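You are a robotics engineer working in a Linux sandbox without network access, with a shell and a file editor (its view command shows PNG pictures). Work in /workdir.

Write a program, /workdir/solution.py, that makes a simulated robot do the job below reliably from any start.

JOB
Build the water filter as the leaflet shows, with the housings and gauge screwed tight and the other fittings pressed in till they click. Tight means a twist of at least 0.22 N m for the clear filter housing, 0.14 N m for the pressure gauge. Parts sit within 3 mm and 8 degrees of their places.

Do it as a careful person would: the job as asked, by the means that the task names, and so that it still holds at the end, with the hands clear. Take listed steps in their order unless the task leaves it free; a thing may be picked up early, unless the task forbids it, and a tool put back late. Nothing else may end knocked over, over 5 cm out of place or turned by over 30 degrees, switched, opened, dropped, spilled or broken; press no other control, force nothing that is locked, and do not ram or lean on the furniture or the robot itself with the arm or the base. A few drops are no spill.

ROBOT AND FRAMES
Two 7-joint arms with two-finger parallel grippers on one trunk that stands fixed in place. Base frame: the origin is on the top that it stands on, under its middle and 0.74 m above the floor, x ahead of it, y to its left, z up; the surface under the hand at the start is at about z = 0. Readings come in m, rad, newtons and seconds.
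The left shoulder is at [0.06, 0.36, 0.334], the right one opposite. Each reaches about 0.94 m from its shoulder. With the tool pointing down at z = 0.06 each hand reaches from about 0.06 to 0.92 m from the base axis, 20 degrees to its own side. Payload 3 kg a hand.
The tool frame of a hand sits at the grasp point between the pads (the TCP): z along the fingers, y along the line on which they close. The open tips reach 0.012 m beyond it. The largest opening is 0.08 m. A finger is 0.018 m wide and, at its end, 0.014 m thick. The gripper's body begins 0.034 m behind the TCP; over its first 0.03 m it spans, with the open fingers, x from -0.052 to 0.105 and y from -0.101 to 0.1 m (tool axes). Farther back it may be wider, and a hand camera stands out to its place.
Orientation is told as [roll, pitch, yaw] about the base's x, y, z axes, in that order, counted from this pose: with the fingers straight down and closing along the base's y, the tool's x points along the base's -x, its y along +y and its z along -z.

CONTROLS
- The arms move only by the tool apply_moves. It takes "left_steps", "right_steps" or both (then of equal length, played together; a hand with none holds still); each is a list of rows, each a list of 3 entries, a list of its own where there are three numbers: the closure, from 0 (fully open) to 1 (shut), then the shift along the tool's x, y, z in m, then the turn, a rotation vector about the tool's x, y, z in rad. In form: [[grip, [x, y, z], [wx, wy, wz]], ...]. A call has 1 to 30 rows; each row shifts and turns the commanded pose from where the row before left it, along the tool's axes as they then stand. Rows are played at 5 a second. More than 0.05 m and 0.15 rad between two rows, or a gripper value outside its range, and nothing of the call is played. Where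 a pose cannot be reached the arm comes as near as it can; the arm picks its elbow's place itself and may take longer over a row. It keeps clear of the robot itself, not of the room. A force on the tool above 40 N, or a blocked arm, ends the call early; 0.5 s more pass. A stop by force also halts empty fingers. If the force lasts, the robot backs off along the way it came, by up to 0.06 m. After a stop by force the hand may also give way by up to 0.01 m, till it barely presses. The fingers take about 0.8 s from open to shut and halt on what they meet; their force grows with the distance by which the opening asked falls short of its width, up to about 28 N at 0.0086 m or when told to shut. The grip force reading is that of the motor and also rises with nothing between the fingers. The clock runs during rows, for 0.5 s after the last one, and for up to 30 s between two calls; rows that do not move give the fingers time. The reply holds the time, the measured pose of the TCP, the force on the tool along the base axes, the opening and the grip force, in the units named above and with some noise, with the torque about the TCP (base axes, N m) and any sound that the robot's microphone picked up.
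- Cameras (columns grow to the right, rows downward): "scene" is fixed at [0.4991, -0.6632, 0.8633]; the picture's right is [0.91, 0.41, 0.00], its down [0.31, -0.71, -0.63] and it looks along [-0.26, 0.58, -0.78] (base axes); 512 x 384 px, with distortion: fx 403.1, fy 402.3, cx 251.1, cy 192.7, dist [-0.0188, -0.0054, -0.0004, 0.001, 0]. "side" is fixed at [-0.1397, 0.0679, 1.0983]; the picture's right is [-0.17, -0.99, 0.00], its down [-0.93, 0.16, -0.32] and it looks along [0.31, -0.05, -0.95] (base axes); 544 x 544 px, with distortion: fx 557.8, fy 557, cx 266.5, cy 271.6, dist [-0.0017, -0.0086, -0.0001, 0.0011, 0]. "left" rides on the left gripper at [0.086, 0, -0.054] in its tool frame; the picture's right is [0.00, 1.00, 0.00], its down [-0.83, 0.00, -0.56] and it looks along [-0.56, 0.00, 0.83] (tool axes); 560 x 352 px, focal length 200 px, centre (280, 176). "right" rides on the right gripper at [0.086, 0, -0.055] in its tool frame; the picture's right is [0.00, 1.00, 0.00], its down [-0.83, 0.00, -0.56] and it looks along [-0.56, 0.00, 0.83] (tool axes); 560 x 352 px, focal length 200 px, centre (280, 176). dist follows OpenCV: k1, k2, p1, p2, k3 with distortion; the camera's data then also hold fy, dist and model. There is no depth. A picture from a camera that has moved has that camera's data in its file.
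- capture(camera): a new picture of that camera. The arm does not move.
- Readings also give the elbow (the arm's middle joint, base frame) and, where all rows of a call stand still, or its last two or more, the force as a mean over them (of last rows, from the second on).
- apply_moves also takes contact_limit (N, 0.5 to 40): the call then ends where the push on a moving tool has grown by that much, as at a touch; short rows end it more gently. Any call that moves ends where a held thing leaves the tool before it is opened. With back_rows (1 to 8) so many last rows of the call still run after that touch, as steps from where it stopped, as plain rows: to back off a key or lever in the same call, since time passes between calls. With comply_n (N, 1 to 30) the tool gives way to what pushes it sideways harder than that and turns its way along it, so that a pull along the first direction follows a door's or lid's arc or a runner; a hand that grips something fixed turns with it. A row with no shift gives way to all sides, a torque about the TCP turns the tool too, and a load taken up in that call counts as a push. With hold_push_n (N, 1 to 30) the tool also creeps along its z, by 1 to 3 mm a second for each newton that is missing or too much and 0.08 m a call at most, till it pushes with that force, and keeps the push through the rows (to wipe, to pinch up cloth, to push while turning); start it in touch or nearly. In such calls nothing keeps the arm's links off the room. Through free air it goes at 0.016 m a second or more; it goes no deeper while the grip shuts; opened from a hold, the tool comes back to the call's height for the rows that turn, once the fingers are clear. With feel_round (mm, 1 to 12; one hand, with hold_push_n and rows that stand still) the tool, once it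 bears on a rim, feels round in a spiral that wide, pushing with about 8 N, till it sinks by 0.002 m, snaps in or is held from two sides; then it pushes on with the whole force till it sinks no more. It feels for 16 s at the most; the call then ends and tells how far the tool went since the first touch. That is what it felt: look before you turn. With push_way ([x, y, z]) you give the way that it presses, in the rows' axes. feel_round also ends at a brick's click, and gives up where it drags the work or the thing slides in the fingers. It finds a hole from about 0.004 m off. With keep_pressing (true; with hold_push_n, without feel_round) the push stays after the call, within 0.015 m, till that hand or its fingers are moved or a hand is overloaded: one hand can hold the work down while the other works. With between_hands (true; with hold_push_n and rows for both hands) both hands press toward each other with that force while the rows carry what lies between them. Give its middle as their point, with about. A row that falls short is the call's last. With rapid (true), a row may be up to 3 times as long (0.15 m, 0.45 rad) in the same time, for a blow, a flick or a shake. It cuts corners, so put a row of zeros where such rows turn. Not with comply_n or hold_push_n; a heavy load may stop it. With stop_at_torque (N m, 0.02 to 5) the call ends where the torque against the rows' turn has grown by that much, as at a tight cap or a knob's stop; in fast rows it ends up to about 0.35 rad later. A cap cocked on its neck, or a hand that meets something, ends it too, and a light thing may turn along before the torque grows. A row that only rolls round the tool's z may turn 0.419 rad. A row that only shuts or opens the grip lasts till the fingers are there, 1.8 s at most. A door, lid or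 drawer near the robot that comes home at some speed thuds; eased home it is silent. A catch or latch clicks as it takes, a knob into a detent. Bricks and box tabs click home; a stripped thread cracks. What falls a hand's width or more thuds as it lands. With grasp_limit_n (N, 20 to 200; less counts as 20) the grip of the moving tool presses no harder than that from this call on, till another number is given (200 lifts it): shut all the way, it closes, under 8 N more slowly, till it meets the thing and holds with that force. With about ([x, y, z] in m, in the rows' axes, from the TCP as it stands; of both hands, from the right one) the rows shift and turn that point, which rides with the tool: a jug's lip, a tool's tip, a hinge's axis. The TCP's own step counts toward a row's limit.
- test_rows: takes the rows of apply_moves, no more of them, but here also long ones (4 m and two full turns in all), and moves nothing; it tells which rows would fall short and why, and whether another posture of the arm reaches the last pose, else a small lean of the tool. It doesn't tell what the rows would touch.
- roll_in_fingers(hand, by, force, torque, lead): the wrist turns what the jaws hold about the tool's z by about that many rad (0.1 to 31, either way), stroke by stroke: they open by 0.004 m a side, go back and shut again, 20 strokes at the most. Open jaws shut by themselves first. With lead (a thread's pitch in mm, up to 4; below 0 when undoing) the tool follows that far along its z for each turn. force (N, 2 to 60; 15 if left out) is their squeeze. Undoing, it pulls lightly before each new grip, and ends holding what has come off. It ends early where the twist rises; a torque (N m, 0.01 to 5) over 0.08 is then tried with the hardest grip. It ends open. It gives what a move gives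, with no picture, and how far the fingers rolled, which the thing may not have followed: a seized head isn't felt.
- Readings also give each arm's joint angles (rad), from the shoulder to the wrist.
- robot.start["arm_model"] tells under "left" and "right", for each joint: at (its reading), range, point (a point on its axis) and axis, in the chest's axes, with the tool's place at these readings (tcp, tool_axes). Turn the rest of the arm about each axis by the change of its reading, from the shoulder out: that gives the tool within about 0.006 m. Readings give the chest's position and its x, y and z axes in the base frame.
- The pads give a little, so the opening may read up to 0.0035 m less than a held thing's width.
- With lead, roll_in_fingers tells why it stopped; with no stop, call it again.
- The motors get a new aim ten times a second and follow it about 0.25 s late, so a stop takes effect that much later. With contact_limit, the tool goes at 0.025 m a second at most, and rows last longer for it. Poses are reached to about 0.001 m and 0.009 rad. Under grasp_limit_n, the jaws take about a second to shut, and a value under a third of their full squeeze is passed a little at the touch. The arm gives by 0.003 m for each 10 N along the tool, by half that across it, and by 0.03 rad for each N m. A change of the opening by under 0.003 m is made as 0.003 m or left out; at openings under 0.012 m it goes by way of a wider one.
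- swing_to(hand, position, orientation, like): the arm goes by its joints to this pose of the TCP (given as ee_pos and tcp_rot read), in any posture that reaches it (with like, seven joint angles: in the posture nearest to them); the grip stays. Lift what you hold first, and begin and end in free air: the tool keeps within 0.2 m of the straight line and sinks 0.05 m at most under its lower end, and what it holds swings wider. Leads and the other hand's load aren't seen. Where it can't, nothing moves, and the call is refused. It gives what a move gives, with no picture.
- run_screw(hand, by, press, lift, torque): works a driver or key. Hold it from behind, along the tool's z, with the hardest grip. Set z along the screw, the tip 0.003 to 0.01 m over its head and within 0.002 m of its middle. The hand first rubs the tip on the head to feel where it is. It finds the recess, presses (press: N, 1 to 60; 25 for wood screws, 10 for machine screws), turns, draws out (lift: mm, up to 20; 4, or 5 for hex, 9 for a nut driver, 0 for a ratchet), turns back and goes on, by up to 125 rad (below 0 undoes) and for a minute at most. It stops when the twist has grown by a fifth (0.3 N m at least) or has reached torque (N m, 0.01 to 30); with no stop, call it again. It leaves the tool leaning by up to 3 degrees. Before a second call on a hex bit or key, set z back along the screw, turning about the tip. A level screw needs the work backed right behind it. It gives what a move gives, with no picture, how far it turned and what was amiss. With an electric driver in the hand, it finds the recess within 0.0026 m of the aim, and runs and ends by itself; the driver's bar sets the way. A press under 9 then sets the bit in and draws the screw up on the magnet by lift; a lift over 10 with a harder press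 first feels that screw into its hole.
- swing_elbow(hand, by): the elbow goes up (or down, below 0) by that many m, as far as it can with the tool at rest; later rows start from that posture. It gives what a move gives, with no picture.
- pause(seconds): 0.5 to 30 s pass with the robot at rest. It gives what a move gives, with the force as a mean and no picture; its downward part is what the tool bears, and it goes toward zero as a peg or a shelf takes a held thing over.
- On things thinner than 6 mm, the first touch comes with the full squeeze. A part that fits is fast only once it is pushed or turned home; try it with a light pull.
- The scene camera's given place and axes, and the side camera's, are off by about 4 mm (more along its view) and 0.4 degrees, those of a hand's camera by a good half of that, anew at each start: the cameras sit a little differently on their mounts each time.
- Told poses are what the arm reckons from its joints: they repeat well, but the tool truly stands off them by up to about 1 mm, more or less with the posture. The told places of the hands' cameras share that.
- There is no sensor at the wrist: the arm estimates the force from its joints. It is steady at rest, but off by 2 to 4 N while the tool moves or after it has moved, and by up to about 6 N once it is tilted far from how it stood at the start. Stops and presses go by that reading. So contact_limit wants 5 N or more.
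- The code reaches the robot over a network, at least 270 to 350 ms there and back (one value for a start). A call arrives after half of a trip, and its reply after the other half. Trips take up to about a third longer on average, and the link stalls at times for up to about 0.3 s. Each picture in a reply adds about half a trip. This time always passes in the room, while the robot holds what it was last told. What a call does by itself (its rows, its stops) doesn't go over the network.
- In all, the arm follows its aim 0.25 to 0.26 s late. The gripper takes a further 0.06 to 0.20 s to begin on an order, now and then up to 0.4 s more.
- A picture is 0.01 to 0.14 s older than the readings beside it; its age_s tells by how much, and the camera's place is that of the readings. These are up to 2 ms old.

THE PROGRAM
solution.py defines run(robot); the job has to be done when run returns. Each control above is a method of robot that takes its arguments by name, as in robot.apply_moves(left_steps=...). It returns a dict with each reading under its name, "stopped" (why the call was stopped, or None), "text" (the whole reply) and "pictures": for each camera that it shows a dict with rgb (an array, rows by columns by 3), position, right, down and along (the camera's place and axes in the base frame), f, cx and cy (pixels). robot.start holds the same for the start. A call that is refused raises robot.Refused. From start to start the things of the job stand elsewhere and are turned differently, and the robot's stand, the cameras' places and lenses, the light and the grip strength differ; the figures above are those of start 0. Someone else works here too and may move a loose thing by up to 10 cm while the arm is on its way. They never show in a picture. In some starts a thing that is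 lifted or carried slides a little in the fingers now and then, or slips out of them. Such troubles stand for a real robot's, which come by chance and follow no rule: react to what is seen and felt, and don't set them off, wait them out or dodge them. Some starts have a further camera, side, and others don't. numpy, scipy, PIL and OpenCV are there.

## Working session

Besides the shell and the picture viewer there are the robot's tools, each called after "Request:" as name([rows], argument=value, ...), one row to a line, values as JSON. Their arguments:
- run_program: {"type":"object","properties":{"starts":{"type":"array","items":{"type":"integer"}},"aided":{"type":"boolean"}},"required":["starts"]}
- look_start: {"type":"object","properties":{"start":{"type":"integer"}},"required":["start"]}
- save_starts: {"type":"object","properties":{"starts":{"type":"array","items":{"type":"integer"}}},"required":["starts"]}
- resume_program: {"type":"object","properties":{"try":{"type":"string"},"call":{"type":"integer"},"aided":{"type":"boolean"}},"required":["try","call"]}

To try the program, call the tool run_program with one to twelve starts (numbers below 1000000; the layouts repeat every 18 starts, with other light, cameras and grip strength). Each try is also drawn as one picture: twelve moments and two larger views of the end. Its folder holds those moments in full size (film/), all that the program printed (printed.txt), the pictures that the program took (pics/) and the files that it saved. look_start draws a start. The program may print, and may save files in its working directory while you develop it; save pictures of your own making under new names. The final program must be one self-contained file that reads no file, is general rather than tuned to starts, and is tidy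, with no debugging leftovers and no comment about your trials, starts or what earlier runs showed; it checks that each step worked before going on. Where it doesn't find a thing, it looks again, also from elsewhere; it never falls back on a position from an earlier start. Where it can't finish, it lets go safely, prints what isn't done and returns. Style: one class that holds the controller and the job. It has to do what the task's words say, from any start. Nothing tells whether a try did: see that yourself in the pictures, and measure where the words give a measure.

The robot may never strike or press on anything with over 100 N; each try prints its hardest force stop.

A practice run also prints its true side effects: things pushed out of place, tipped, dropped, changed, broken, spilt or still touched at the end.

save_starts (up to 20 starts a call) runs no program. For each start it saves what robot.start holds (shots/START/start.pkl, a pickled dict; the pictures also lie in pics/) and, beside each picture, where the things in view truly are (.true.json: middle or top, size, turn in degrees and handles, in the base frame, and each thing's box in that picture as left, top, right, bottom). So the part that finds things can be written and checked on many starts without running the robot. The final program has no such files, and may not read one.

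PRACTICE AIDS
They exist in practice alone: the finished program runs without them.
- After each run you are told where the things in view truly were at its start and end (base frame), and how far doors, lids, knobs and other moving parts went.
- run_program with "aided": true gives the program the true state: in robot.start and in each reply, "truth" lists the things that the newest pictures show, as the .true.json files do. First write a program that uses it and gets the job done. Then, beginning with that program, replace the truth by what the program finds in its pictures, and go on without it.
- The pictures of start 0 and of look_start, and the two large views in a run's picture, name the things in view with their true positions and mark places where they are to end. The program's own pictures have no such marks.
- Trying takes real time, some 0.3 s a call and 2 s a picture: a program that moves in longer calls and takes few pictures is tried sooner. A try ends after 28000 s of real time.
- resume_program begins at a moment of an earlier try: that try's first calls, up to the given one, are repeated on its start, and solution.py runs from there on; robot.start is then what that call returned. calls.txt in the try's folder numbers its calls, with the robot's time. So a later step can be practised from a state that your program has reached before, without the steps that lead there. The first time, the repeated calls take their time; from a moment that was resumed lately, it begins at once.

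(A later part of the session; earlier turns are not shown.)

Request:
run_program(starts=[108,126,114,127,133,134,138,139,140,141], aided=true)

```text
start 108: the program crashed; ended at 102 s after 52 calls; force stops 0; side effects: none; picture: runs/022_start108/film.png
truly, at the start (base frame, m): filter base middle [0.212, -0.034, 0.029], turned -5.0 degrees; orange sealing ring middle [0.178, 0.362, 0.017], turned -87.0 degrees; cream sediment filter middle [0.305, -0.43, 0.054], turned 100.0 degrees; orange sealing ring middle [0.182, 0.278, 0.017], turned -87.0 degrees; black carbon filter middle [0.386, -0.33, 0.054], turned -176.0 degrees; orange sealing ring middle [0.187, 0.194, 0.017], turned -87.0 degrees; green mineral filter middle [0.257, -0.269, 0.054], turned 101.0 degrees; clear filter housing middle [0.342, 0.373, 0.064], turned -87.0 degrees; clear filter housing middle [0.347, 0.288, 0.064], turned -87.0 degrees; clear filter housing middle [0.322, 0.189, 0.064], turned -165.0 degrees; white inlet elbow middle [0.284, 0.368, 0.016], turned 63.0 degrees; pressure gauge middle [0.214, -0.356, 0.022], turned -127.0 degrees; red flush stopper middle [0.233, 0.298, 0.021], turned 48.0 degrees; blue flow knob middle [0.204, -0.182, 0.015], turned 157.0 degrees; steel filter spout middle [0.368, -0.409, 0.089], turned -90.0 degrees; water filter leaflet middle [0.522, -0.062, 0.133], turned -90.0 degrees
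truly, at the end (base frame, m): filter base middle [0.212, -0.034, 0.029], turned -5.0 degrees; orange sealing ring middle [0.177, 0.362, 0.017], turned -87.0 degrees; cream sediment filter middle [0.305, -0.43, 0.054], turned 100.0 degrees; orange sealing ring middle [0.182, 0.278, 0.017], turned -87.0 degrees; black carbon filter middle [0.386, -0.33, 0.054], turned -176.0 degrees; orange sealing ring middle [0.129, -0.002, 0.036], turned -27.0 degrees; green mineral filter middle [0.257, -0.269, 0.054], turned 101.0 degrees; clear filter housing middle [0.342, 0.373, 0.064], turned -87.0 degrees; clear filter housing middle [0.347, 0.288, 0.064], turned -87.0 degrees; clear filter housing middle [0.322, 0.189, 0.064], turned -165.0 degrees; white inlet elbow middle [0.284, 0.368, 0.016], turned 63.0 degrees; pressure gauge middle [0.214, -0.356, 0.022], turned -127.0 degrees; red flush stopper middle [0.233, 0.298, 0.021], turned 48.0 degrees; blue flow knob middle [0.204, -0.182, 0.015], turned 157.0 degrees; steel filter spout middle [0.368, -0.409, 0.089], turned -90.0 degrees; water filter leaflet middle [0.522, -0.062, 0.133], turned -90.0 degrees
Traceback (most recent call last):
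  File "solution.py", line 2349, in run
    try: _D.b.run()
         ~~~~~~~~^^
  File "solution.py", line 2269, in run
    self.complete(step)
    ~~~~~~~~~~~~~^^^^^^
  File "solution.py", line 2245, in complete
    self.advance(step, attempt)
    ~~~~~~~~~~~~^^^^^^^^^^^^^^^
  File "solution.py", line 2322, in g
    try: r = f(*a, **k)
             ~^^^^^^^^^
  File "solution.py", line 2238, in advance
    self.take(move.part, move.take)
    ~~~~~~~~~^^^^^^^^^^^^^^^^^^^^^^
  File "solution.py", line 1955, in take
    tool = self.approach(part, stance)
  File "solution.py", line 1921, in approach
    self.travel(stance)
    ~~~~~~~~~~~^^^^^^^^
  File "solution.py", line 1715, in travel
    self.park(arm.other)
    ~~~~~~~~~^^^^^^^^^^^
  File "solution.py", line 2322, in g
    try: r = f(*a, **k)
             ~^^^^^^^^^
  File "solution.py", line 1740, in park
    self.travel(Record(arm=arm, tool=tool, posture=PARKED, opening=self.read(arm, "opening")), alone=False)
    ~~~~~~~~~~~^^^^^^^^^^^^^^^^^^^^^^^^^^^^^^^^^^^^^^^^^^^^^^^^^^^^^^^^^^^^^^^^^^^^^^^^^^^^^^^^^^^^^^^^^^^^
  File "solution.py", line 1733, in travel
    self.set_fingers(arm, opening)
    ~~~~~~~~~~~~~~~~^^^^^^^^^^^^^^
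  File "solution.py", line 1693, in set_fingers
    self.play(arm, [opening])
    ~~~~~~~~~^^^^^^^^^^^^^^^^
  File "solution.py", line 1663, in play
    change = inverse(arm.aim) @ pose
             ~~~~~~~~~~~~~~~~~^~~~~~
ValueError: matmul: Input operand 1 does not have enough dimensions (has 0, gufunc core with signature (n?,k),(k,m?)->(n?,m?) requires 1)

start 126: the program crashed; ended at 114 s after 55 calls; force stops 0; side effects: none; picture: runs/022_start126/film.png
truly, at the start (base frame, m): filter base middle [0.212, -0.034, 0.029], turned -5.0 degrees; orange sealing ring middle [0.178, 0.362, 0.017], turned -87.0 degrees; cream sediment filter middle [0.305, -0.43, 0.054], turned 100.0 degrees; orange sealing ring middle [0.183, 0.278, 0.017], turned -87.0 degrees; black carbon filter middle [0.385, -0.33, 0.054], turned -176.0 degrees; orange sealing ring middle [0.188, 0.194, 0.017], turned -87.0 degrees; green mineral filter middle [0.257, -0.27, 0.054], turned 101.0 degrees; clear filter housing middle [0.342, 0.373, 0.064], turned -87.0 degrees; clear filter housing middle [0.347, 0.287, 0.064], turned -87.0 degrees; clear filter housing middle [0.322, 0.189, 0.064], turned -165.0 degrees; white inlet elbow middle [0.284, 0.368, 0.016], turned 63.0 degrees; pressure gauge middle [0.214, -0.356, 0.022], turned -127.0 degrees; red flush stopper middle [0.233, 0.298, 0.021], turned 48.0 degrees; blue flow knob middle [0.204, -0.183, 0.015], turned 157.0 degrees; steel filter spout middle [0.368, -0.409, 0.089], turned -90.0 degrees; water filter leaflet middle [0.522, -0.063, 0.133], turned -90.0 degrees
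truly, at the end (base frame, m): filter base middle [0.212, -0.034, 0.029], turned -5.0 degrees; orange sealing ring middle [0.178, 0.362, 0.017], turned -87.0 degrees; cream sediment filter middle [0.305, -0.43, 0.054], turned 100.0 degrees; orange sealing ring middle [0.183, 0.278, 0.017], turned -87.0 degrees; black carbon filter middle [0.385, -0.33, 0.054], turned -176.0 degrees; orange sealing ring middle [0.13, -0.002, 0.036], turned 18.0 degrees; green mineral filter middle [0.257, -0.27, 0.054], turned 101.0 degrees; clear filter housing middle [0.342, 0.373, 0.064], turned -87.0 degrees; clear filter housing middle [0.347, 0.287, 0.064], turned -87.0 degrees; clear filter housing middle [0.322, 0.189, 0.064], turned -165.0 degrees; white inlet elbow middle [0.284, 0.368, 0.016], turned 63.0 degrees; pressure gauge middle [0.214, -0.356, 0.022], turned -127.0 degrees; red flush stopper middle [0.233, 0.298, 0.021], turned 48.0 degrees; blue flow knob middle [0.204, -0.183, 0.015], turned 157.0 degrees; steel filter spout middle [0.368, -0.409, 0.089], turned -90.0 degrees; blue parts board middle [0.276, -0.329, 0.015], turned -92.0 degrees
Traceback (most recent call last):
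  File "solution.py", line 2349, in run
    try: _D.b.run()
         ~~~~~~~~^^
  File "solution.py", line 2269, in run
    self.complete(step)
    ~~~~~~~~~~~~~^^^^^^
  File "solution.py", line 2245, in complete
    self.advance(step, attempt)
    ~~~~~~~~~~~~^^^^^^^^^^^^^^^
  File "solution.py", line 2322, in g
    try: r = f(*a, **k)
             ~^^^^^^^^^
  File "solution.py", line 2239, in advance
    self.put(move.put, step)
    ~~~~~~~~^^^^^^^^^^^^^^^^
  File "solution.py", line 2050, in put
    self.check_seat(arm, part, step)
    ~~~~~~~~~~~~~~~^^^^^^^^^^^^^^^^^
  File "solution.py", line 2072, in check_seat
    down, hung = refit_ring(seat, [view] + self.look_round(seat[:3, 3], 1, (50,)), others)
                                           ~~~~~~~~~~~~~~~^^^^^^^^^^^^^^^^^^^^^^^
  File "solution.py", line 1827, in look_round
    self.travel(best)
    ~~~~~~~~~~~^^^^^^
  File "solution.py", line 1715, in travel
    self.park(arm.other)
    ~~~~~~~~~^^^^^^^^^^^
  File "solution.py", line 2322, in g
    try: r = f(*a, **k)
             ~^^^^^^^^^
  File "solution.py", line 1740, in park
    self.travel(Record(arm=arm, tool=tool, posture=PARKED, opening=self.read(arm, "opening")), alone=False)
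    ~~~~~~~~~~~^^^^^^^^^^^^^^^^^^^^^^^^^^^^^^^^^^^^^^^^^^^^^^^^^^^^^^^^^^^^^^^^^^^^^^^^^^^^^^^^^^^^^^^^^^^^
  File "solution.py", line 1733, in travel
    self.set_fingers(arm, opening)
    ~~~~~~~~~~~~~~~~^^^^^^^^^^^^^^
  File "solution.py", line 1693, in set_fingers
    self.play(arm, [opening])
    ~~~~~~~~~^^^^^^^^^^^^^^^^
  File "solution.py", line 1663, in play
    change = inverse(arm.aim) @ pose
             ~~~~~~~~~~~~~~~~~^~~~~~
ValueError: matmul: Input operand 1 does not have enough dimensions (has 0, gufunc core with signature (n?,k),(k,m?)->(n?,m?) requires 1)

start 114: the program crashed; ended at 99 s after 49 calls; force stops 0; side effects: none; picture: runs/022_start114/film.png
truly, at the start (base frame, m): filter base middle [0.244, 0.075, 0.029], turned -6.0 degrees; orange sealing ring middle [0.23, 0.459, 0.017], turned -90.0 degrees; cream sediment filter middle [0.502, -0.174, 0.02], turned 87.0 degrees; orange sealing ring middle [0.23, 0.375, 0.017], turned -90.0 degrees; black carbon filter middle [0.277, -0.339, 0.054], turned -150.0 degrees; orange sealing ring middle [0.23, 0.291, 0.017], turned -90.0 degrees; green mineral filter middle [0.352, -0.24, 0.054], turned -63.0 degrees; clear filter housing middle [0.513, 0.519, 0.028], turned 110.0 degrees; clear filter housing middle [0.316, 0.275, 0.064], turned -150.0 degrees; clear filter housing middle [0.416, 0.152, 0.028], turned -136.0 degrees; white inlet elbow middle [0.376, 0.458, 0.016], turned 84.0 degrees; pressure gauge middle [0.21, -0.207, 0.025], turned -8.0 degrees; red flush stopper middle [0.313, 0.376, 0.021], turned -70.0 degrees; blue flow knob middle [0.182, -0.078, 0.011], turned -85.0 degrees; steel filter spout middle [0.407, -0.311, 0.089], turned -90.0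 degrees; water filter leaflet middle [0.587, 0.106, 0.133], turned -91.0 degrees
truly, at the end (base frame, m): filter base middle [0.244, 0.075, 0.029], turned -6.0 degrees; orange sealing ring middle [0.16, 0.108, 0.036], turned -164.0 degrees; cream sediment filter middle [0.502, -0.174, 0.02], turned 87.0 degrees; orange sealing ring middle [0.23, 0.375, 0.017], turned -90.0 degrees; black carbon filter middle [0.277, -0.339, 0.054], turned -150.0 degrees; orange sealing ring middle [0.23, 0.291, 0.017], turned -90.0 degrees; green mineral filter middle [0.352, -0.24, 0.054], turned -63.0 degrees; clear filter housing middle [0.513, 0.519, 0.028], turned 110.0 degrees; clear filter housing middle [0.316, 0.275, 0.064], turned -150.0 degrees; clear filter housing middle [0.416, 0.152, 0.028], turned -136.0 degrees; white inlet elbow middle [0.376, 0.458, 0.016], turned 84.0 degrees; pressure gauge middle [0.21, -0.207, 0.025], turned -8.0 degrees; red flush stopper middle [0.313, 0.376, 0.021], turned -70.0 degrees; blue flow knob middle [0.182, -0.078, 0.011], turned -85.0 degrees; steel filter spout middle [0.407, -0.311, 0.089], turned -90.0 degrees; grey parts board middle [0.315, 0.375, 0.011], turned -90.0 degrees
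Traceback (most recent call last):
  File "solution.py", line 2349, in run
    try: _D.b.run()
         ~~~~~~~~^^
  File "solution.py", line 2269, in run
    self.complete(step)
    ~~~~~~~~~~~~~^^^^^^
  File "solution.py", line 2245, in complete
    self.advance(step, attempt)
    ~~~~~~~~~~~~^^^^^^^^^^^^^^^
  File "solution.py", line 2322, in g
    try: r = f(*a, **k)
             ~^^^^^^^^^
  File "solution.py", line 2239, in advance
    self.put(move.put, step)
    ~~~~~~~~^^^^^^^^^^^^^^^^
  File "solution.py", line 2050, in put
    self.check_seat(arm, part, step)
    ~~~~~~~~~~~~~~~^^^^^^^^^^^^^^^^^
  File "solution.py", line 2072, in check_seat
    down, hung = refit_ring(seat, [view] + self.look_round(seat[:3, 3], 1, (50,)), others)
                                           ~~~~~~~~~~~~~~~^^^^^^^^^^^^^^^^^^^^^^^
  File "solution.py", line 1827, in look_round
    self.travel(best)
    ~~~~~~~~~~~^^^^^^
  File "solution.py", line 1715, in travel
    self.park(arm.other)
    ~~~~~~~~~^^^^^^^^^^^
  File "solution.py", line 2322, in g
    try: r = f(*a, **k)
             ~^^^^^^^^^
  File "solution.py", line 1740, in park
    self.travel(Record(arm=arm, tool=tool, posture=PARKED, opening=self.read(arm, "opening")), alone=False)
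    ~~~~~~~~~~~^^^^^^^^^^^^^^^^^^^^^^^^^^^^^^^^^^^^^^^^^^^^^^^^^^^^^^^^^^^^^^^^^^^^^^^^^^^^^^^^^^^^^^^^^^^^
  File "solution.py", line 1733, in travel
    self.set_fingers(arm, opening)
    ~~~~~~~~~~~~~~~~^^^^^^^^^^^^^^
  File "solution.py", line 1693, in set_fingers
    self.play(arm, [opening])
    ~~~~~~~~~^^^^^^^^^^^^^^^^
  File "solution.py", line 1663, in play
    change = inverse(arm.aim) @ pose
             ~~~~~~~~~~~~~~~~~^~~~~~
ValueError: matmul: Input operand 1 does not have enough dimensions (has 0, gufunc core with signature (n?,k),(k,m?)->(n?,m?) requires 1)

start 127: the program crashed; ended at 146 s after 78 calls; force stops 0; side effects: none; picture: runs/022_start127/film.png
truly, at the start (base frame, m): filter base middle [0.325, 0.104, 0.029], turned -4.0 degrees; orange sealing ring middle [0.275, 0.515, 0.017], turned -94.0 degrees; cream sediment filter middle [0.483, -0.013, 0.02], turned -11.0 degrees; orange sealing ring middle [0.269, 0.431, 0.017], turned -94.0 degrees; black carbon filter middle [0.396, -0.26, 0.054], turned 72.0 degrees; orange sealing ring middle [0.263, 0.347, 0.017], turned -94.0 degrees; green mineral filter middle [0.253, -0.287, 0.054], turned -46.0 degrees; clear filter housing middle [0.44, 0.505, 0.064], turned -94.0 degrees; clear filter housing middle [0.353, 0.226, 0.039], turned 151.0 degrees; clear filter housing middle [0.443, 0.297, 0.064], turned -121.0 degrees; white inlet elbow middle [0.383, 0.534, 0.016], turned 30.0 degrees; pressure gauge middle [0.263, -0.181, 0.025], turned -85.0 degrees; red flush stopper middle [0.367, 0.411, 0.021], turned -142.0 degrees; blue flow knob middle [0.278, -0.064, 0.019], turned 44.0 degrees; steel filter spout middle [0.456, -0.276, 0.089], turned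 -96.0 degrees; water filter leaflet middle [0.614, 0.182, 0.133], turned -93.0 degrees
truly, at the end (base frame, m): filter base middle [0.325, 0.105, 0.029], turned -4.0 degrees; orange sealing ring middle [0.242, 0.135, 0.036], turned 41.0 degrees; cream sediment filter middle [0.483, -0.013, 0.02], turned -11.0 degrees; orange sealing ring middle [0.327, 0.129, 0.036], turned 116.0 degrees; black carbon filter middle [0.396, -0.26, 0.054], turned 72.0 degrees; orange sealing ring middle [0.263, 0.347, 0.017], turned -94.0 degrees; green mineral filter middle [0.253, -0.287, 0.054], turned -46.0 degrees; clear filter housing middle [0.44, 0.505, 0.064], turned -94.0 degrees; clear filter housing middle [0.353, 0.226, 0.039], turned 151.0 degrees; clear filter housing middle [0.443, 0.297, 0.064], turned -121.0 degrees; white inlet elbow middle [0.383, 0.534, 0.016], turned 30.0 degrees; pressure gauge middle [0.263, -0.181, 0.025], turned -85.0 degrees; red flush stopper middle [0.367, 0.411, 0.021], turned -142.0 degrees; blue flow knob middle [0.278, -0.064, 0.019], turned 44.0 degrees; steel filter spout middle [0.456, -0.276, 0.089], turned -96.0 degrees; water filter leaflet middle [0.614, 0.182, 0.133], turned -93.0 degrees
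Traceback (most recent call last):
  File "solution.py", line 2349, in run
    try: _D.b.run()
         ~~~~~~~~^^
  File "solution.py", line 2269, in run
    self.complete(step)
    ~~~~~~~~~~~~~^^^^^^
  File "solution.py", line 2245, in complete
    self.advance(step, attempt)
    ~~~~~~~~~~~~^^^^^^^^^^^^^^^
  File "solution.py", line 2322, in g
    try: r = f(*a, **k)
             ~^^^^^^^^^
  File "solution.py", line 2238, in advance
    self.take(move.part, move.take)
    ~~~~~~~~~^^^^^^^^^^^^^^^^^^^^^^
  File "solution.py", line 1955, in take
    tool = self.approach(part, stance)
  File "solution.py", line 1921, in approach
    self.travel(stance)
    ~~~~~~~~~~~^^^^^^^^
  File "solution.py", line 1715, in travel
    self.park(arm.other)
    ~~~~~~~~~^^^^^^^^^^^
  File "solution.py", line 2322, in g
    try: r = f(*a, **k)
             ~^^^^^^^^^
  File "solution.py", line 1740, in park
    self.travel(Record(arm=arm, tool=tool, posture=PARKED, opening=self.read(arm, "opening")), alone=False)
    ~~~~~~~~~~~^^^^^^^^^^^^^^^^^^^^^^^^^^^^^^^^^^^^^^^^^^^^^^^^^^^^^^^^^^^^^^^^^^^^^^^^^^^^^^^^^^^^^^^^^^^^
  File "solution.py", line 1733, in travel
    self.set_fingers(arm, opening)
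    ~~~~~~~~~~~~~~~~^^^^^^^^^^^^^^
  File "solution.py", line 1693, in set_fingers
    self.play(arm, [opening])
    ~~~~~~~~~^^^^^^^^^^^^^^^^
  File "solution.py", line 1663, in play
    change = inverse(arm.aim) @ pose
             ~~~~~~~~~~~~~~~~~^~~~~~
ValueError: matmul: Input operand 1 does not have enough dimensions (has 0, gufunc core with signature (n?,k),(k,m?)->(n?,m?) requires 1)

start 133: the program crashed; ended at 44 s after 28 calls; force stops 0; side effects: none; picture: runs/022_start133/film.png
truly, at the start (base frame, m): filter base middle [0.361, -0.082, 0.029], turned -91.0 degrees; orange sealing ring middle [0.265, 0.31, 0.017], turned -91.0 degrees; cream sediment filter middle [0.295, -0.476, 0.054], turned -127.0 degrees; orange sealing ring middle [0.264, 0.226, 0.017], turned -91.0 degrees; black carbon filter middle [0.344, -0.406, 0.054], turned -179.0 degrees; orange sealing ring middle [0.263, 0.142, 0.017], turned -91.0 degrees; green mineral filter middle [0.431, -0.34, 0.054], turned -3.0 degrees; clear filter housing middle [0.43, 0.309, 0.064], turned -91.0 degrees; clear filter housing middle [0.452, 0.208, 0.064], turned 147.0 degrees; clear filter housing middle [0.359, 0.339, 0.064], turned 2.0 degrees; white inlet elbow middle [0.357, 0.122, 0.016], turned -6.0 degrees; pressure gauge middle [0.252, -0.392, 0.027], turned -94.0 degrees; red flush stopper middle [0.355, 0.155, 0.021], turned 177.0 degrees; blue flow knob middle [0.258, -0.314, 0.019], turned -94.0 degrees; steel filter spout middle [0.418, -0.48, 0.089], turned -94.0 degrees; water filter leaflet middle [0.624, -0.073, 0.133], turned -89.0 degrees
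truly, at the end (base frame, m): filter base middle [0.361, -0.082, 0.029], turned -91.0 degrees; orange sealing ring middle [0.265, 0.31, 0.017], turned -91.0 degrees; cream sediment filter middle [0.295, -0.476, 0.054], turned -127.0 degrees; orange sealing ring middle [0.264, 0.226, 0.017], turned -91.0 degrees; black carbon filter middle [0.344, -0.406, 0.054], turned -179.0 degrees; orange sealing ring middle [0.263, 0.142, 0.017], turned -91.0 degrees; green mineral filter middle [0.431, -0.34, 0.054], turned -3.0 degrees; clear filter housing middle [0.43, 0.309, 0.064], turned -91.0 degrees; clear filter housing middle [0.452, 0.208, 0.064], turned 147.0 degrees; clear filter housing middle [0.359, 0.339, 0.064], turned 2.0 degrees; white inlet elbow middle [0.357, 0.122, 0.016], turned -6.0 degrees; pressure gauge middle [0.252, -0.392, 0.027], turned -94.0 degrees; red flush stopper middle [0.355, 0.155, 0.021], turned 177.0 degrees; blue flow knob middle [0.258, -0.314, 0.019], turned -94.0 degrees; steel filter spout middle [0.418, -0.48, 0.089], turned -94.0 degrees; blue parts board middle [0.332, -0.398, 0.015], turned -94.0 degrees
Traceback (most recent call last):
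  File "solution.py", line 2349, in run
    try: _D.b.run()
         ~~~~~~~~^^
  File "solution.py", line 2269, in run
    self.complete(step)
    ~~~~~~~~~~~~~^^^^^^
  File "solution.py", line 2245, in complete
    self.advance(step, attempt)
    ~~~~~~~~~~~~^^^^^^^^^^^^^^^
  File "solution.py", line 2322, in g
    try: r = f(*a, **k)
             ~^^^^^^^^^
  File "solution.py", line 2221, in advance
    self.find_again(self.missing[0])
    ~~~~~~~~~~~~~~~^^^^^^^^^^^^^^^^^
  File "solution.py", line 1848, in find_again
    views += self.look_round(place, 3 if place is was else 2)
             ~~~~~~~~~~~~~~~^^^^^^^^^^^^^^^^^^^^^^^^^^^^^^^^^
  File "solution.py", line 1827, in look_round
    self.travel(best)
    ~~~~~~~~~~~^^^^^^
  File "solution.py", line 1715, in travel
    self.park(arm.other)
    ~~~~~~~~~^^^^^^^^^^^
  File "solution.py", line 2322, in g
    try: r = f(*a, **k)
             ~^^^^^^^^^
  File "solution.py", line 1740, in park
    self.travel(Record(arm=arm, tool=tool, posture=PARKED, opening=self.read(arm, "opening")), alone=False)
    ~~~~~~~~~~~^^^^^^^^^^^^^^^^^^^^^^^^^^^^^^^^^^^^^^^^^^^^^^^^^^^^^^^^^^^^^^^^^^^^^^^^^^^^^^^^^^^^^^^^^^^^
  File "solution.py", line 1733, in travel
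    self.set_fingers(arm, opening)
    ~~~~~~~~~~~~~~~~^^^^^^^^^^^^^^
  File "solution.py", line 1693, in set_fingers
    self.play(arm, [opening])
    ~~~~~~~~~^^^^^^^^^^^^^^^^
  File "solution.py", line 1663, in play
    change = inverse(arm.aim) @ pose
             ~~~~~~~~~~~~~~~~~^~~~~~
ValueError: matmul: Input operand 1 does not have enough dimensions (has 0, gufunc core with signature (n?,k),(k,m?)->(n?,m?) requires 1)

start 134: the program crashed; ended at 44 s after 28 calls; force stops 0; side effects: none; picture: runs/022_start134/film.png
truly, at the start (base frame, m): filter base middle [0.335, 0.011, 0.029], turned 166.0 degrees; orange sealing ring middle [0.277, 0.399, 0.017], turned -87.0 degrees; cream sediment filter middle [0.468, -0.193, 0.054], turned 83.0 degrees; orange sealing ring middle [0.281, 0.316, 0.017], turned -87.0 degrees; black carbon filter middle [0.389, -0.226, 0.054], turned 63.0 degrees; orange sealing ring middle [0.285, 0.232, 0.017], turned -87.0 degrees; green mineral filter middle [0.335, -0.371, 0.054], turned 4.0 degrees; clear filter housing middle [0.449, 0.515, 0.028], turned 176.0 degrees; clear filter housing middle [0.482, 0.317, 0.064], turned 156.0 degrees; clear filter housing middle [0.492, 0.132, 0.028], turned -170.0 degrees; white inlet elbow middle [0.391, 0.187, 0.012], turned -146.0 degrees; pressure gauge middle [0.268, -0.259, 0.027], turned -104.0 degrees; red flush stopper middle [0.379, 0.249, 0.021], turned 91.0 degrees; blue flow knob middle [0.247, -0.191, 0.019], turned -60.0 degrees; steel filter spout middle [0.418, -0.374, 0.089], turned -104.0 degrees; water filter leaflet middle [0.634, -0.038, 0.133], turned -89.0 degrees
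truly, at the end (base frame, m): filter base middle [0.335, 0.011, 0.029], turned 166.0 degrees; orange sealing ring middle [0.277, 0.399, 0.017], turned -87.0 degrees; cream sediment filter middle [0.468, -0.193, 0.054], turned 83.0 degrees; orange sealing ring middle [0.281, 0.316, 0.017], turned -87.0 degrees; black carbon filter middle [0.389, -0.226, 0.054], turned 63.0 degrees; orange sealing ring middle [0.285, 0.232, 0.017], turned -87.0 degrees; green mineral filter middle [0.335, -0.371, 0.054], turned 4.0 degrees; clear filter housing middle [0.449, 0.515, 0.028], turned 176.0 degrees; clear filter housing middle [0.482, 0.317, 0.064], turned 156.0 degrees; clear filter housing middle [0.492, 0.132, 0.028], turned -170.0 degrees; white inlet elbow middle [0.391, 0.187, 0.012], turned -146.0 degrees; pressure gauge middle [0.268, -0.259, 0.027], turned -104.0 degrees; red flush stopper middle [0.379, 0.249, 0.021], turned 91.0 degrees; blue flow knob middle [0.247, -0.191, 0.019], turned -60.0 degrees; steel filter spout middle [0.418, -0.374, 0.089], turned -104.0 degrees; grey parts board middle [0.366, 0.32, 0.011], turned -87.0 degrees
Traceback (most recent call last):
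  File "solution.py", line 2349, in run
    try: _D.b.run()
         ~~~~~~~~^^
  File "solution.py", line 2269, in run
    self.complete(step)
    ~~~~~~~~~~~~~^^^^^^
  File "solution.py", line 2245, in complete
    self.advance(step, attempt)
    ~~~~~~~~~~~~^^^^^^^^^^^^^^^
  File "solution.py", line 2322, in g
    try: r = f(*a, **k)
             ~^^^^^^^^^
  File "solution.py", line 2238, in advance
    self.take(move.part, move.take)
    ~~~~~~~~~^^^^^^^^^^^^^^^^^^^^^^
  File "solution.py", line 1955, in take
    tool = self.approach(part, stance)
  File "solution.py", line 1921, in approach
    self.travel(stance)
    ~~~~~~~~~~~^^^^^^^^
  File "solution.py", line 1715, in travel
    self.park(arm.other)
    ~~~~~~~~~^^^^^^^^^^^
  File "solution.py", line 2322, in g
    try: r = f(*a, **k)
             ~^^^^^^^^^
  File "solution.py", line 1740, in park
    self.travel(Record(arm=arm, tool=tool, posture=PARKED, opening=self.read(arm, "opening")), alone=False)
    ~~~~~~~~~~~^^^^^^^^^^^^^^^^^^^^^^^^^^^^^^^^^^^^^^^^^^^^^^^^^^^^^^^^^^^^^^^^^^^^^^^^^^^^^^^^^^^^^^^^^^^^
  File "solution.py", line 1733, in travel
    self.set_fingers(arm, opening)
    ~~~~~~~~~~~~~~~~^^^^^^^^^^^^^^
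  File "solution.py", line 1693, in set_fingers
    self.play(arm, [opening])
    ~~~~~~~~~^^^^^^^^^^^^^^^^
  File "solution.py", line 1663, in play
    change = inverse(arm.aim) @ pose
             ~~~~~~~~~~~~~~~~~^~~~~~
ValueError: matmul: Input operand 1 does not have enough dimensions (has 0, gufunc core with signature (n?,k),(k,m?)->(n?,m?) requires 1)

start 138: the program crashed; ended at 245 s after 145 calls; force stops 0; side effects: none; picture: runs/022_start138/film.png
truly, at the start (base frame, m): filter base middle [0.322, -0.004, 0.029], turned -176.0 degrees; orange sealing ring middle [0.279, 0.356, 0.017], turned -94.0 degrees; cream sediment filter middle [0.445, -0.236, 0.054], turned 78.0 degrees; orange sealing ring middle [0.273, 0.272, 0.017], turned -94.0 degrees; black carbon filter middle [0.38, -0.446, 0.054], turned 27.0 degrees; orange sealing ring middle [0.267, 0.189, 0.017], turned -94.0 degrees; green mineral filter middle [0.299, -0.528, 0.02], turned 177.0 degrees; clear filter housing middle [0.542, 0.419, 0.028], turned 130.0 degrees; clear filter housing middle [0.471, 0.273, 0.064], turned -88.0 degrees; clear filter housing middle [0.459, 0.151, 0.064], turned 38.0 degrees; white inlet elbow middle [0.379, 0.343, 0.016], turned -118.0 degrees; pressure gauge middle [0.25, -0.335, 0.025], turned 33.0 degrees; red flush stopper middle [0.345, 0.179, 0.016], turned 176.0 degrees; blue flow knob middle [0.238, -0.229, 0.019], turned -53.0 degrees; steel filter spout middle [0.443, -0.427, 0.089], turned -93.0 degrees; water filter leaflet middle [0.619, -0.055, 0.133], turned -89.0 degrees
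truly, at the end (base frame, m): filter base middle [0.322, -0.004, 0.029], turned -176.0 degrees; orange sealing ring middle [0.238, -0.033, 0.036], turned 133.0 degrees; cream sediment filter middle [0.41, -0.021, 0.083], turned 92.0 degrees; orange sealing ring middle [0.323, -0.027, 0.036], turned -62.0 degrees; black carbon filter middle [0.465, -0.28, 0.028], turned 80.0 degrees; orange sealing ring middle [0.409, -0.021, 0.036], turned -21.0 degrees; green mineral filter middle [0.299, -0.528, 0.02], turned 177.0 degrees; clear filter housing middle [0.542, 0.419, 0.028], turned 130.0 degrees; clear filter housing middle [0.471, 0.273, 0.064], turned -88.0 degrees; clear filter housing middle [0.459, 0.152, 0.064], turned 38.0 degrees; white inlet elbow middle [0.379, 0.343, 0.016], turned -118.0 degrees; pressure gauge middle [0.25, -0.335, 0.025], turned 33.0 degrees; red flush stopper middle [0.345, 0.179, 0.016], turned 176.0 degrees; blue flow knob middle [0.238, -0.229, 0.019], turned -53.0 degrees; steel filter spout middle [0.443, -0.428, 0.089], turned -94.0 degrees; water filter leaflet middle [0.619, -0.055, 0.133], turned -89.0 degrees
Traceback (most recent call last):
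  File "solution.py", line 2349, in run
    try: _D.b.run()
         ~~~~~~~~^^
  File "solution.py", line 2269, in run
    self.complete(step)
    ~~~~~~~~~~~~~^^^^^^
  File "solution.py", line 2245, in complete
    self.advance(step, attempt)
    ~~~~~~~~~~~~^^^^^^^^^^^^^^^
  File "solution.py", line 2322, in g
    try: r = f(*a, **k)
             ~^^^^^^^^^
  File "solution.py", line 2238, in advance
    self.take(move.part, move.take)
    ~~~~~~~~~^^^^^^^^^^^^^^^^^^^^^^
  File "solution.py", line 1955, in take
    tool = self.approach(part, stance)
  File "solution.py", line 1921, in approach
    self.travel(stance)
    ~~~~~~~~~~~^^^^^^^^
  File "solution.py", line 1715, in travel
    self.park(arm.other)
    ~~~~~~~~~^^^^^^^^^^^
  File "solution.py", line 2322, in g
    try: r = f(*a, **k)
             ~^^^^^^^^^
  File "solution.py", line 1740, in park
    self.travel(Record(arm=arm, tool=tool, posture=PARKED, opening=self.read(arm, "opening")), alone=False)
    ~~~~~~~~~~~^^^^^^^^^^^^^^^^^^^^^^^^^^^^^^^^^^^^^^^^^^^^^^^^^^^^^^^^^^^^^^^^^^^^^^^^^^^^^^^^^^^^^^^^^^^^
  File "solution.py", line 1733, in travel
    self.set_fingers(arm, opening)
    ~~~~~~~~~~~~~~~~^^^^^^^^^^^^^^
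  File "solution.py", line 1693, in set_fingers
    self.play(arm, [opening])
    ~~~~~~~~~^^^^^^^^^^^^^^^^
  File "solution.py", line 1663, in play
    change = inverse(arm.aim) @ pose
             ~~~~~~~~~~~~~~~~~^~~~~~
ValueError: matmul: Input operand 1 does not have enough dimensions (has 0, gufunc core with signature (n?,k),(k,m?)->(n?,m?) requires 1)

start 139: the program crashed; ended at 47 s after 28 calls; force stops 0; side effects: none; picture: runs/022_start139/film.png
truly, at the start (base frame, m): filter base middle [0.32, 0.118, 0.029], turned 160.0 degrees; orange sealing ring middle [0.28, 0.509, 0.017], turned -90.0 degrees; cream sediment filter middle [0.391, -0.261, 0.054], turned 9.0 degrees; orange sealing ring middle [0.28, 0.425, 0.017], turned -90.0 degrees; black carbon filter middle [0.415, -0.163, 0.054], turned -31.0 degrees; orange sealing ring middle [0.28, 0.341, 0.017], turned -90.0 degrees; green mineral filter middle [0.485, -0.181, 0.054], turned -68.0 degrees; clear filter housing middle [0.445, 0.511, 0.064], turned -90.0 degrees; clear filter housing middle [0.407, 0.433, 0.064], turned 114.0 degrees; clear filter housing middle [0.36, 0.319, 0.064], turned 171.0 degrees; white inlet elbow middle [0.391, 0.527, 0.016], turned -84.0 degrees; pressure gauge middle [0.274, -0.178, 0.025], turned -173.0 degrees; red flush stopper middle [0.36, 0.373, 0.024], turned -90.0 degrees; blue flow knob middle [0.253, -0.112, 0.017], turned 102.0 degrees; steel filter spout middle [0.483, -0.274, 0.089], turned -88.0 degrees; water filter leaflet middle [0.618, 0.157, 0.133], turned -88.0 degrees
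truly, at the end (base frame, m): filter base middle [0.32, 0.118, 0.029], turned 160.0 degrees; orange sealing ring middle [0.28, 0.509, 0.017], turned -90.0 degrees; cream sediment filter middle [0.391, -0.261, 0.054], turned 9.0 degrees; orange sealing ring middle [0.28, 0.425, 0.017], turned -90.0 degrees; black carbon filter middle [0.415, -0.163, 0.054], turned -31.0 degrees; orange sealing ring middle [0.28, 0.341, 0.017], turned -90.0 degrees; green mineral filter middle [0.485, -0.181, 0.054], turned -68.0 degrees; clear filter housing middle [0.445, 0.511, 0.064], turned -90.0 degrees; clear filter housing middle [0.407, 0.433, 0.064], turned 114.0 degrees; clear filter housing middle [0.36, 0.319, 0.064], turned 171.0 degrees; white inlet elbow middle [0.391, 0.527, 0.016], turned -84.0 degrees; pressure gauge middle [0.274, -0.178, 0.025], turned -173.0 degrees; red flush stopper middle [0.36, 0.373, 0.024], turned -90.0 degrees; blue flow knob middle [0.253, -0.112, 0.017], turned 102.0 degrees; steel filter spout middle [0.483, -0.274, 0.089], turned -88.0 degrees; grey parts board middle [0.365, 0.425, 0.011], turned -90.0 degrees
Traceback (most recent call last):
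  File "solution.py", line 2349, in run
    try: _D.b.run()
         ~~~~~~~~^^
  File "solution.py", line 2269, in run
    self.complete(step)
    ~~~~~~~~~~~~~^^^^^^
  File "solution.py", line 2245, in complete
    self.advance(step, attempt)
    ~~~~~~~~~~~~^^^^^^^^^^^^^^^
  File "solution.py", line 2322, in g
    try: r = f(*a, **k)
             ~^^^^^^^^^
  File "solution.py", line 2238, in advance
    self.take(move.part, move.take)
    ~~~~~~~~~^^^^^^^^^^^^^^^^^^^^^^
  File "solution.py", line 1955, in take
    tool = self.approach(part, stance)
  File "solution.py", line 1921, in approach
    self.travel(stance)
    ~~~~~~~~~~~^^^^^^^^
  File "solution.py", line 1715, in travel
    self.park(arm.other)
    ~~~~~~~~~^^^^^^^^^^^
  File "solution.py", line 2322, in g
    try: r = f(*a, **k)
             ~^^^^^^^^^
  File "solution.py", line 1740, in park
    self.travel(Record(arm=arm, tool=tool, posture=PARKED, opening=self.read(arm, "opening")), alone=False)
    ~~~~~~~~~~~^^^^^^^^^^^^^^^^^^^^^^^^^^^^^^^^^^^^^^^^^^^^^^^^^^^^^^^^^^^^^^^^^^^^^^^^^^^^^^^^^^^^^^^^^^^^
  File "solution.py", line 1733, in travel
    self.set_fingers(arm, opening)
    ~~~~~~~~~~~~~~~~^^^^^^^^^^^^^^
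  File "solution.py", line 1693, in set_fingers
    self.play(arm, [opening])
    ~~~~~~~~~^^^^^^^^^^^^^^^^
  File "solution.py", line 1663, in play
    change = inverse(arm.aim) @ pose
             ~~~~~~~~~~~~~~~~~^~~~~~
ValueError: matmul: Input operand 1 does not have enough dimensions (has 0, gufunc core with signature (n?,k),(k,m?)->(n?,m?) requires 1)

start 140: the program crashed; ended at 283 s after 156 calls; force stops 0; side effects: none; picture: runs/022_start140/film.png
truly, at the start (base frame, m): filter base middle [0.324, -0.014, 0.029], turned -159.0 degrees; orange sealing ring middle [0.28, 0.359, 0.017], turned -90.0 degrees; cream sediment filter middle [0.263, -0.447, 0.054], turned 52.0 degrees; orange sealing ring middle [0.28, 0.275, 0.017], turned -90.0 degrees; black carbon filter middle [0.48, -0.317, 0.054], turned 149.0 degrees; orange sealing ring middle [0.28, 0.191, 0.017], turned -90.0 degrees; green mineral filter middle [0.396, -0.315, 0.054], turned 4.0 degrees; clear filter housing middle [0.45, 0.469, 0.028], turned -177.0 degrees; clear filter housing middle [0.37, 0.156, 0.064], turned 6.0 degrees; clear filter housing middle [0.472, 0.182, 0.064], turned -38.0 degrees; white inlet elbow middle [0.496, 0.289, 0.012], turned 55.0 degrees; pressure gauge middle [0.248, -0.309, 0.025], turned -67.0 degrees; red flush stopper middle [0.4, 0.293, 0.021], turned -93.0 degrees; blue flow knob middle [0.227, -0.215, 0.015], turned -152.0 degrees; steel filter spout middle [0.453, -0.407, 0.089], turned -90.0 degrees; water filter leaflet middle [0.638, -0.036, 0.133], turned -89.0 degrees
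truly, at the end (base frame, m): filter base middle [0.324, -0.014, 0.029], turned -159.0 degrees; orange sealing ring middle [0.252, -0.066, 0.036], turned 151.0 degrees; cream sediment filter middle [0.413, -0.005, 0.083], turned 127.0 degrees; orange sealing ring middle [0.412, -0.005, 0.036], turned -47.0 degrees; black carbon filter middle [0.333, -0.036, 0.083], turned 179.0 degrees; orange sealing ring middle [0.332, -0.035, 0.036], turned 33.0 degrees; green mineral filter middle [0.396, -0.315, 0.054], turned 4.0 degrees; clear filter housing middle [0.45, 0.469, 0.028], turned -177.0 degrees; clear filter housing middle [0.37, 0.156, 0.064], turned 6.0 degrees; clear filter housing middle [0.472, 0.182, 0.064], turned -38.0 degrees; white inlet elbow middle [0.496, 0.289, 0.012], turned 55.0 degrees; pressure gauge middle [0.248, -0.309, 0.025], turned -67.0 degrees; red flush stopper middle [0.4, 0.293, 0.021], turned -93.0 degrees; blue flow knob middle [0.227, -0.215, 0.015], turned -152.0 degrees; steel filter spout middle [0.453, -0.408, 0.089], turned -91.0 degrees; water filter leaflet middle [0.638, -0.036, 0.133], turned -89.0 degrees
Traceback (most recent call last):
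  File "solution.py", line 2349, in run
    try: _D.b.run()
         ~~~~~~~~^^
  File "solution.py", line 2269, in run
    self.complete(step)
    ~~~~~~~~~~~~~^^^^^^
  File "solution.py", line 2245, in complete
    self.advance(step, attempt)
    ~~~~~~~~~~~~^^^^^^^^^^^^^^^
  File "solution.py", line 2322, in g
    try: r = f(*a, **k)
             ~^^^^^^^^^
  File "solution.py", line 2238, in advance
    self.take(move.part, move.take)
    ~~~~~~~~~^^^^^^^^^^^^^^^^^^^^^^
  File "solution.py", line 1955, in take
    tool = self.approach(part, stance)
  File "solution.py", line 1921, in approach
    self.travel(stance)
    ~~~~~~~~~~~^^^^^^^^
  File "solution.py", line 1715, in travel
    self.park(arm.other)
    ~~~~~~~~~^^^^^^^^^^^
  File "solution.py", line 2322, in g
    try: r = f(*a, **k)
             ~^^^^^^^^^
  File "solution.py", line 1740, in park
    self.travel(Record(arm=arm, tool=tool, posture=PARKED, opening=self.read(arm, "opening")), alone=False)
    ~~~~~~~~~~~^^^^^^^^^^^^^^^^^^^^^^^^^^^^^^^^^^^^^^^^^^^^^^^^^^^^^^^^^^^^^^^^^^^^^^^^^^^^^^^^^^^^^^^^^^^^
  File "solution.py", line 1733, in travel
    self.set_fingers(arm, opening)
    ~~~~~~~~~~~~~~~~^^^^^^^^^^^^^^
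  File "solution.py", line 1693, in set_fingers
    self.play(arm, [opening])
    ~~~~~~~~~^^^^^^^^^^^^^^^^
  File "solution.py", line 1663, in play
    change = inverse(arm.aim) @ pose
             ~~~~~~~~~~~~~~~~~^~~~~~
ValueError: matmul: Input operand 1 does not have enough dimensions (has 0, gufunc core with signature (n?,k),(k,m?)->(n?,m?) requires 1)

start 141: the program crashed; ended at 172 s after 96 calls; force stops 0; side effects: none; picture: runs/022_start141/film.png
truly, at the start (base frame, m): filter base middle [0.306, -0.054, 0.029], turned 9.0 degrees; orange sealing ring middle [0.23, 0.359, 0.017], turned -90.0 degrees; cream sediment filter middle [0.341, -0.397, 0.054], turned 90.0 degrees; orange sealing ring middle [0.23, 0.275, 0.017], turned -90.0 degrees; black carbon filter middle [0.394, -0.25, 0.054], turned 26.0 degrees; orange sealing ring middle [0.23, 0.191, 0.017], turned -90.0 degrees; green mineral filter middle [0.434, -0.323, 0.054], turned -136.0 degrees; clear filter housing middle [0.476, 0.446, 0.028], turned 138.0 degrees; clear filter housing middle [0.508, 0.31, 0.028], turned 90.0 degrees; clear filter housing middle [0.422, 0.185, 0.064], turned -20.0 degrees; white inlet elbow middle [0.379, 0.33, 0.016], turned 45.0 degrees; pressure gauge middle [0.217, -0.313, 0.025], turned -60.0 degrees; red flush stopper middle [0.319, 0.188, 0.021], turned 120.0 degrees; blue flow knob middle [0.227, -0.191, 0.011], turned -122.0 degrees; steel filter spout middle [0.403, -0.425, 0.089], turned -92.0 degrees; water filter leaflet middle [0.59, -0.069, 0.133], turned -89.0 degrees
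truly, at the end (base frame, m): filter base middle [0.306, -0.054, 0.029], turned 9.0 degrees; orange sealing ring middle [0.387, -0.016, 0.036], turned -49.0 degrees; cream sediment filter middle [0.341, -0.397, 0.054], turned 90.0 degrees; orange sealing ring middle [0.302, -0.03, 0.036], turned -153.0 degrees; black carbon filter middle [0.394, -0.25, 0.054], turned 26.0 degrees; orange sealing ring middle [0.216, -0.043, 0.036], turned 120.0 degrees; green mineral filter middle [0.434, -0.323, 0.054], turned -136.0 degrees; clear filter housing middle [0.476, 0.446, 0.028], turned 138.0 degrees; clear filter housing middle [0.508, 0.31, 0.028], turned 90.0 degrees; clear filter housing middle [0.422, 0.185, 0.064], turned -20.0 degrees; white inlet elbow middle [0.379, 0.33, 0.016], turned 45.0 degrees; pressure gauge middle [0.217, -0.313, 0.025], turned -60.0 degrees; red flush stopper middle [0.319, 0.188, 0.021], turned 119.0 degrees; blue flow knob middle [0.227, -0.191, 0.011], turned -122.0 degrees; steel filter spout middle [0.403, -0.425, 0.089], turned -92.0 degrees; water filter leaflet middle [0.59, -0.069, 0.133], turned -89.0 degrees
Traceback (most recent call last):
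  File "solution.py", line 2349, in run
    try: _D.b.run()
         ~~~~~~~~^^
  File "solution.py", line 2269, in run
    self.complete(step)
    ~~~~~~~~~~~~~^^^^^^
  File "solution.py", line 2245, in complete
    self.advance(step, attempt)
    ~~~~~~~~~~~~^^^^^^^^^^^^^^^
  File "solution.py", line 2322, in g
    try: r = f(*a, **k)
             ~^^^^^^^^^
  File "solution.py", line 2239, in advance
    self.put(move.put, step)
    ~~~~~~~~^^^^^^^^^^^^^^^^
  File "solution.py", line 2050, in put
    self.check_seat(arm, part, step)
    ~~~~~~~~~~~~~~~^^^^^^^^^^^^^^^^^
  File "solution.py", line 2072, in check_seat
    down, hung = refit_ring(seat, [view] + self.look_round(seat[:3, 3], 1, (50,)), others)
                                           ~~~~~~~~~~~~~~~^^^^^^^^^^^^^^^^^^^^^^^
  File "solution.py", line 1827, in look_round
    self.travel(best)
    ~~~~~~~~~~~^^^^^^
  File "solution.py", line 1715, in travel
    self.park(arm.other)
    ~~~~~~~~~^^^^^^^^^^^
  File "solution.py", line 2322, in g
    try: r = f(*a, **k)
             ~^^^^^^^^^
  File "solution.py", line 1740, in park
    self.travel(Record(arm=arm, tool=tool, posture=PARKED, opening=self.read(arm, "opening")), alone=False)
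    ~~~~~~~~~~~^^^^^^^^^^^^^^^^^^^^^^^^^^^^^^^^^^^^^^^^^^^^^^^^^^^^^^^^^^^^^^^^^^^^^^^^^^^^^^^^^^^^^^^^^^^^
  File "solution.py", line 1733, in travel
    self.set_fingers(arm, opening)
    ~~~~~~~~~~~~~~~~^^^^^^^^^^^^^^
  File "solution.py", line 1693, in set_fingers
    self.play(arm, [opening])
    ~~~~~~~~~^^^^^^^^^^^^^^^^
  File "solution.py", line 1663, in play
    change = inverse(arm.aim) @ pose
             ~~~~~~~~~~~~~~~~~^~~~~~
ValueError: matmul: Input operand 1 does not have enough dimensions (has 0, gufunc core with signature (n?,k),(k,m?)->(n?,m?) requires 1)
```

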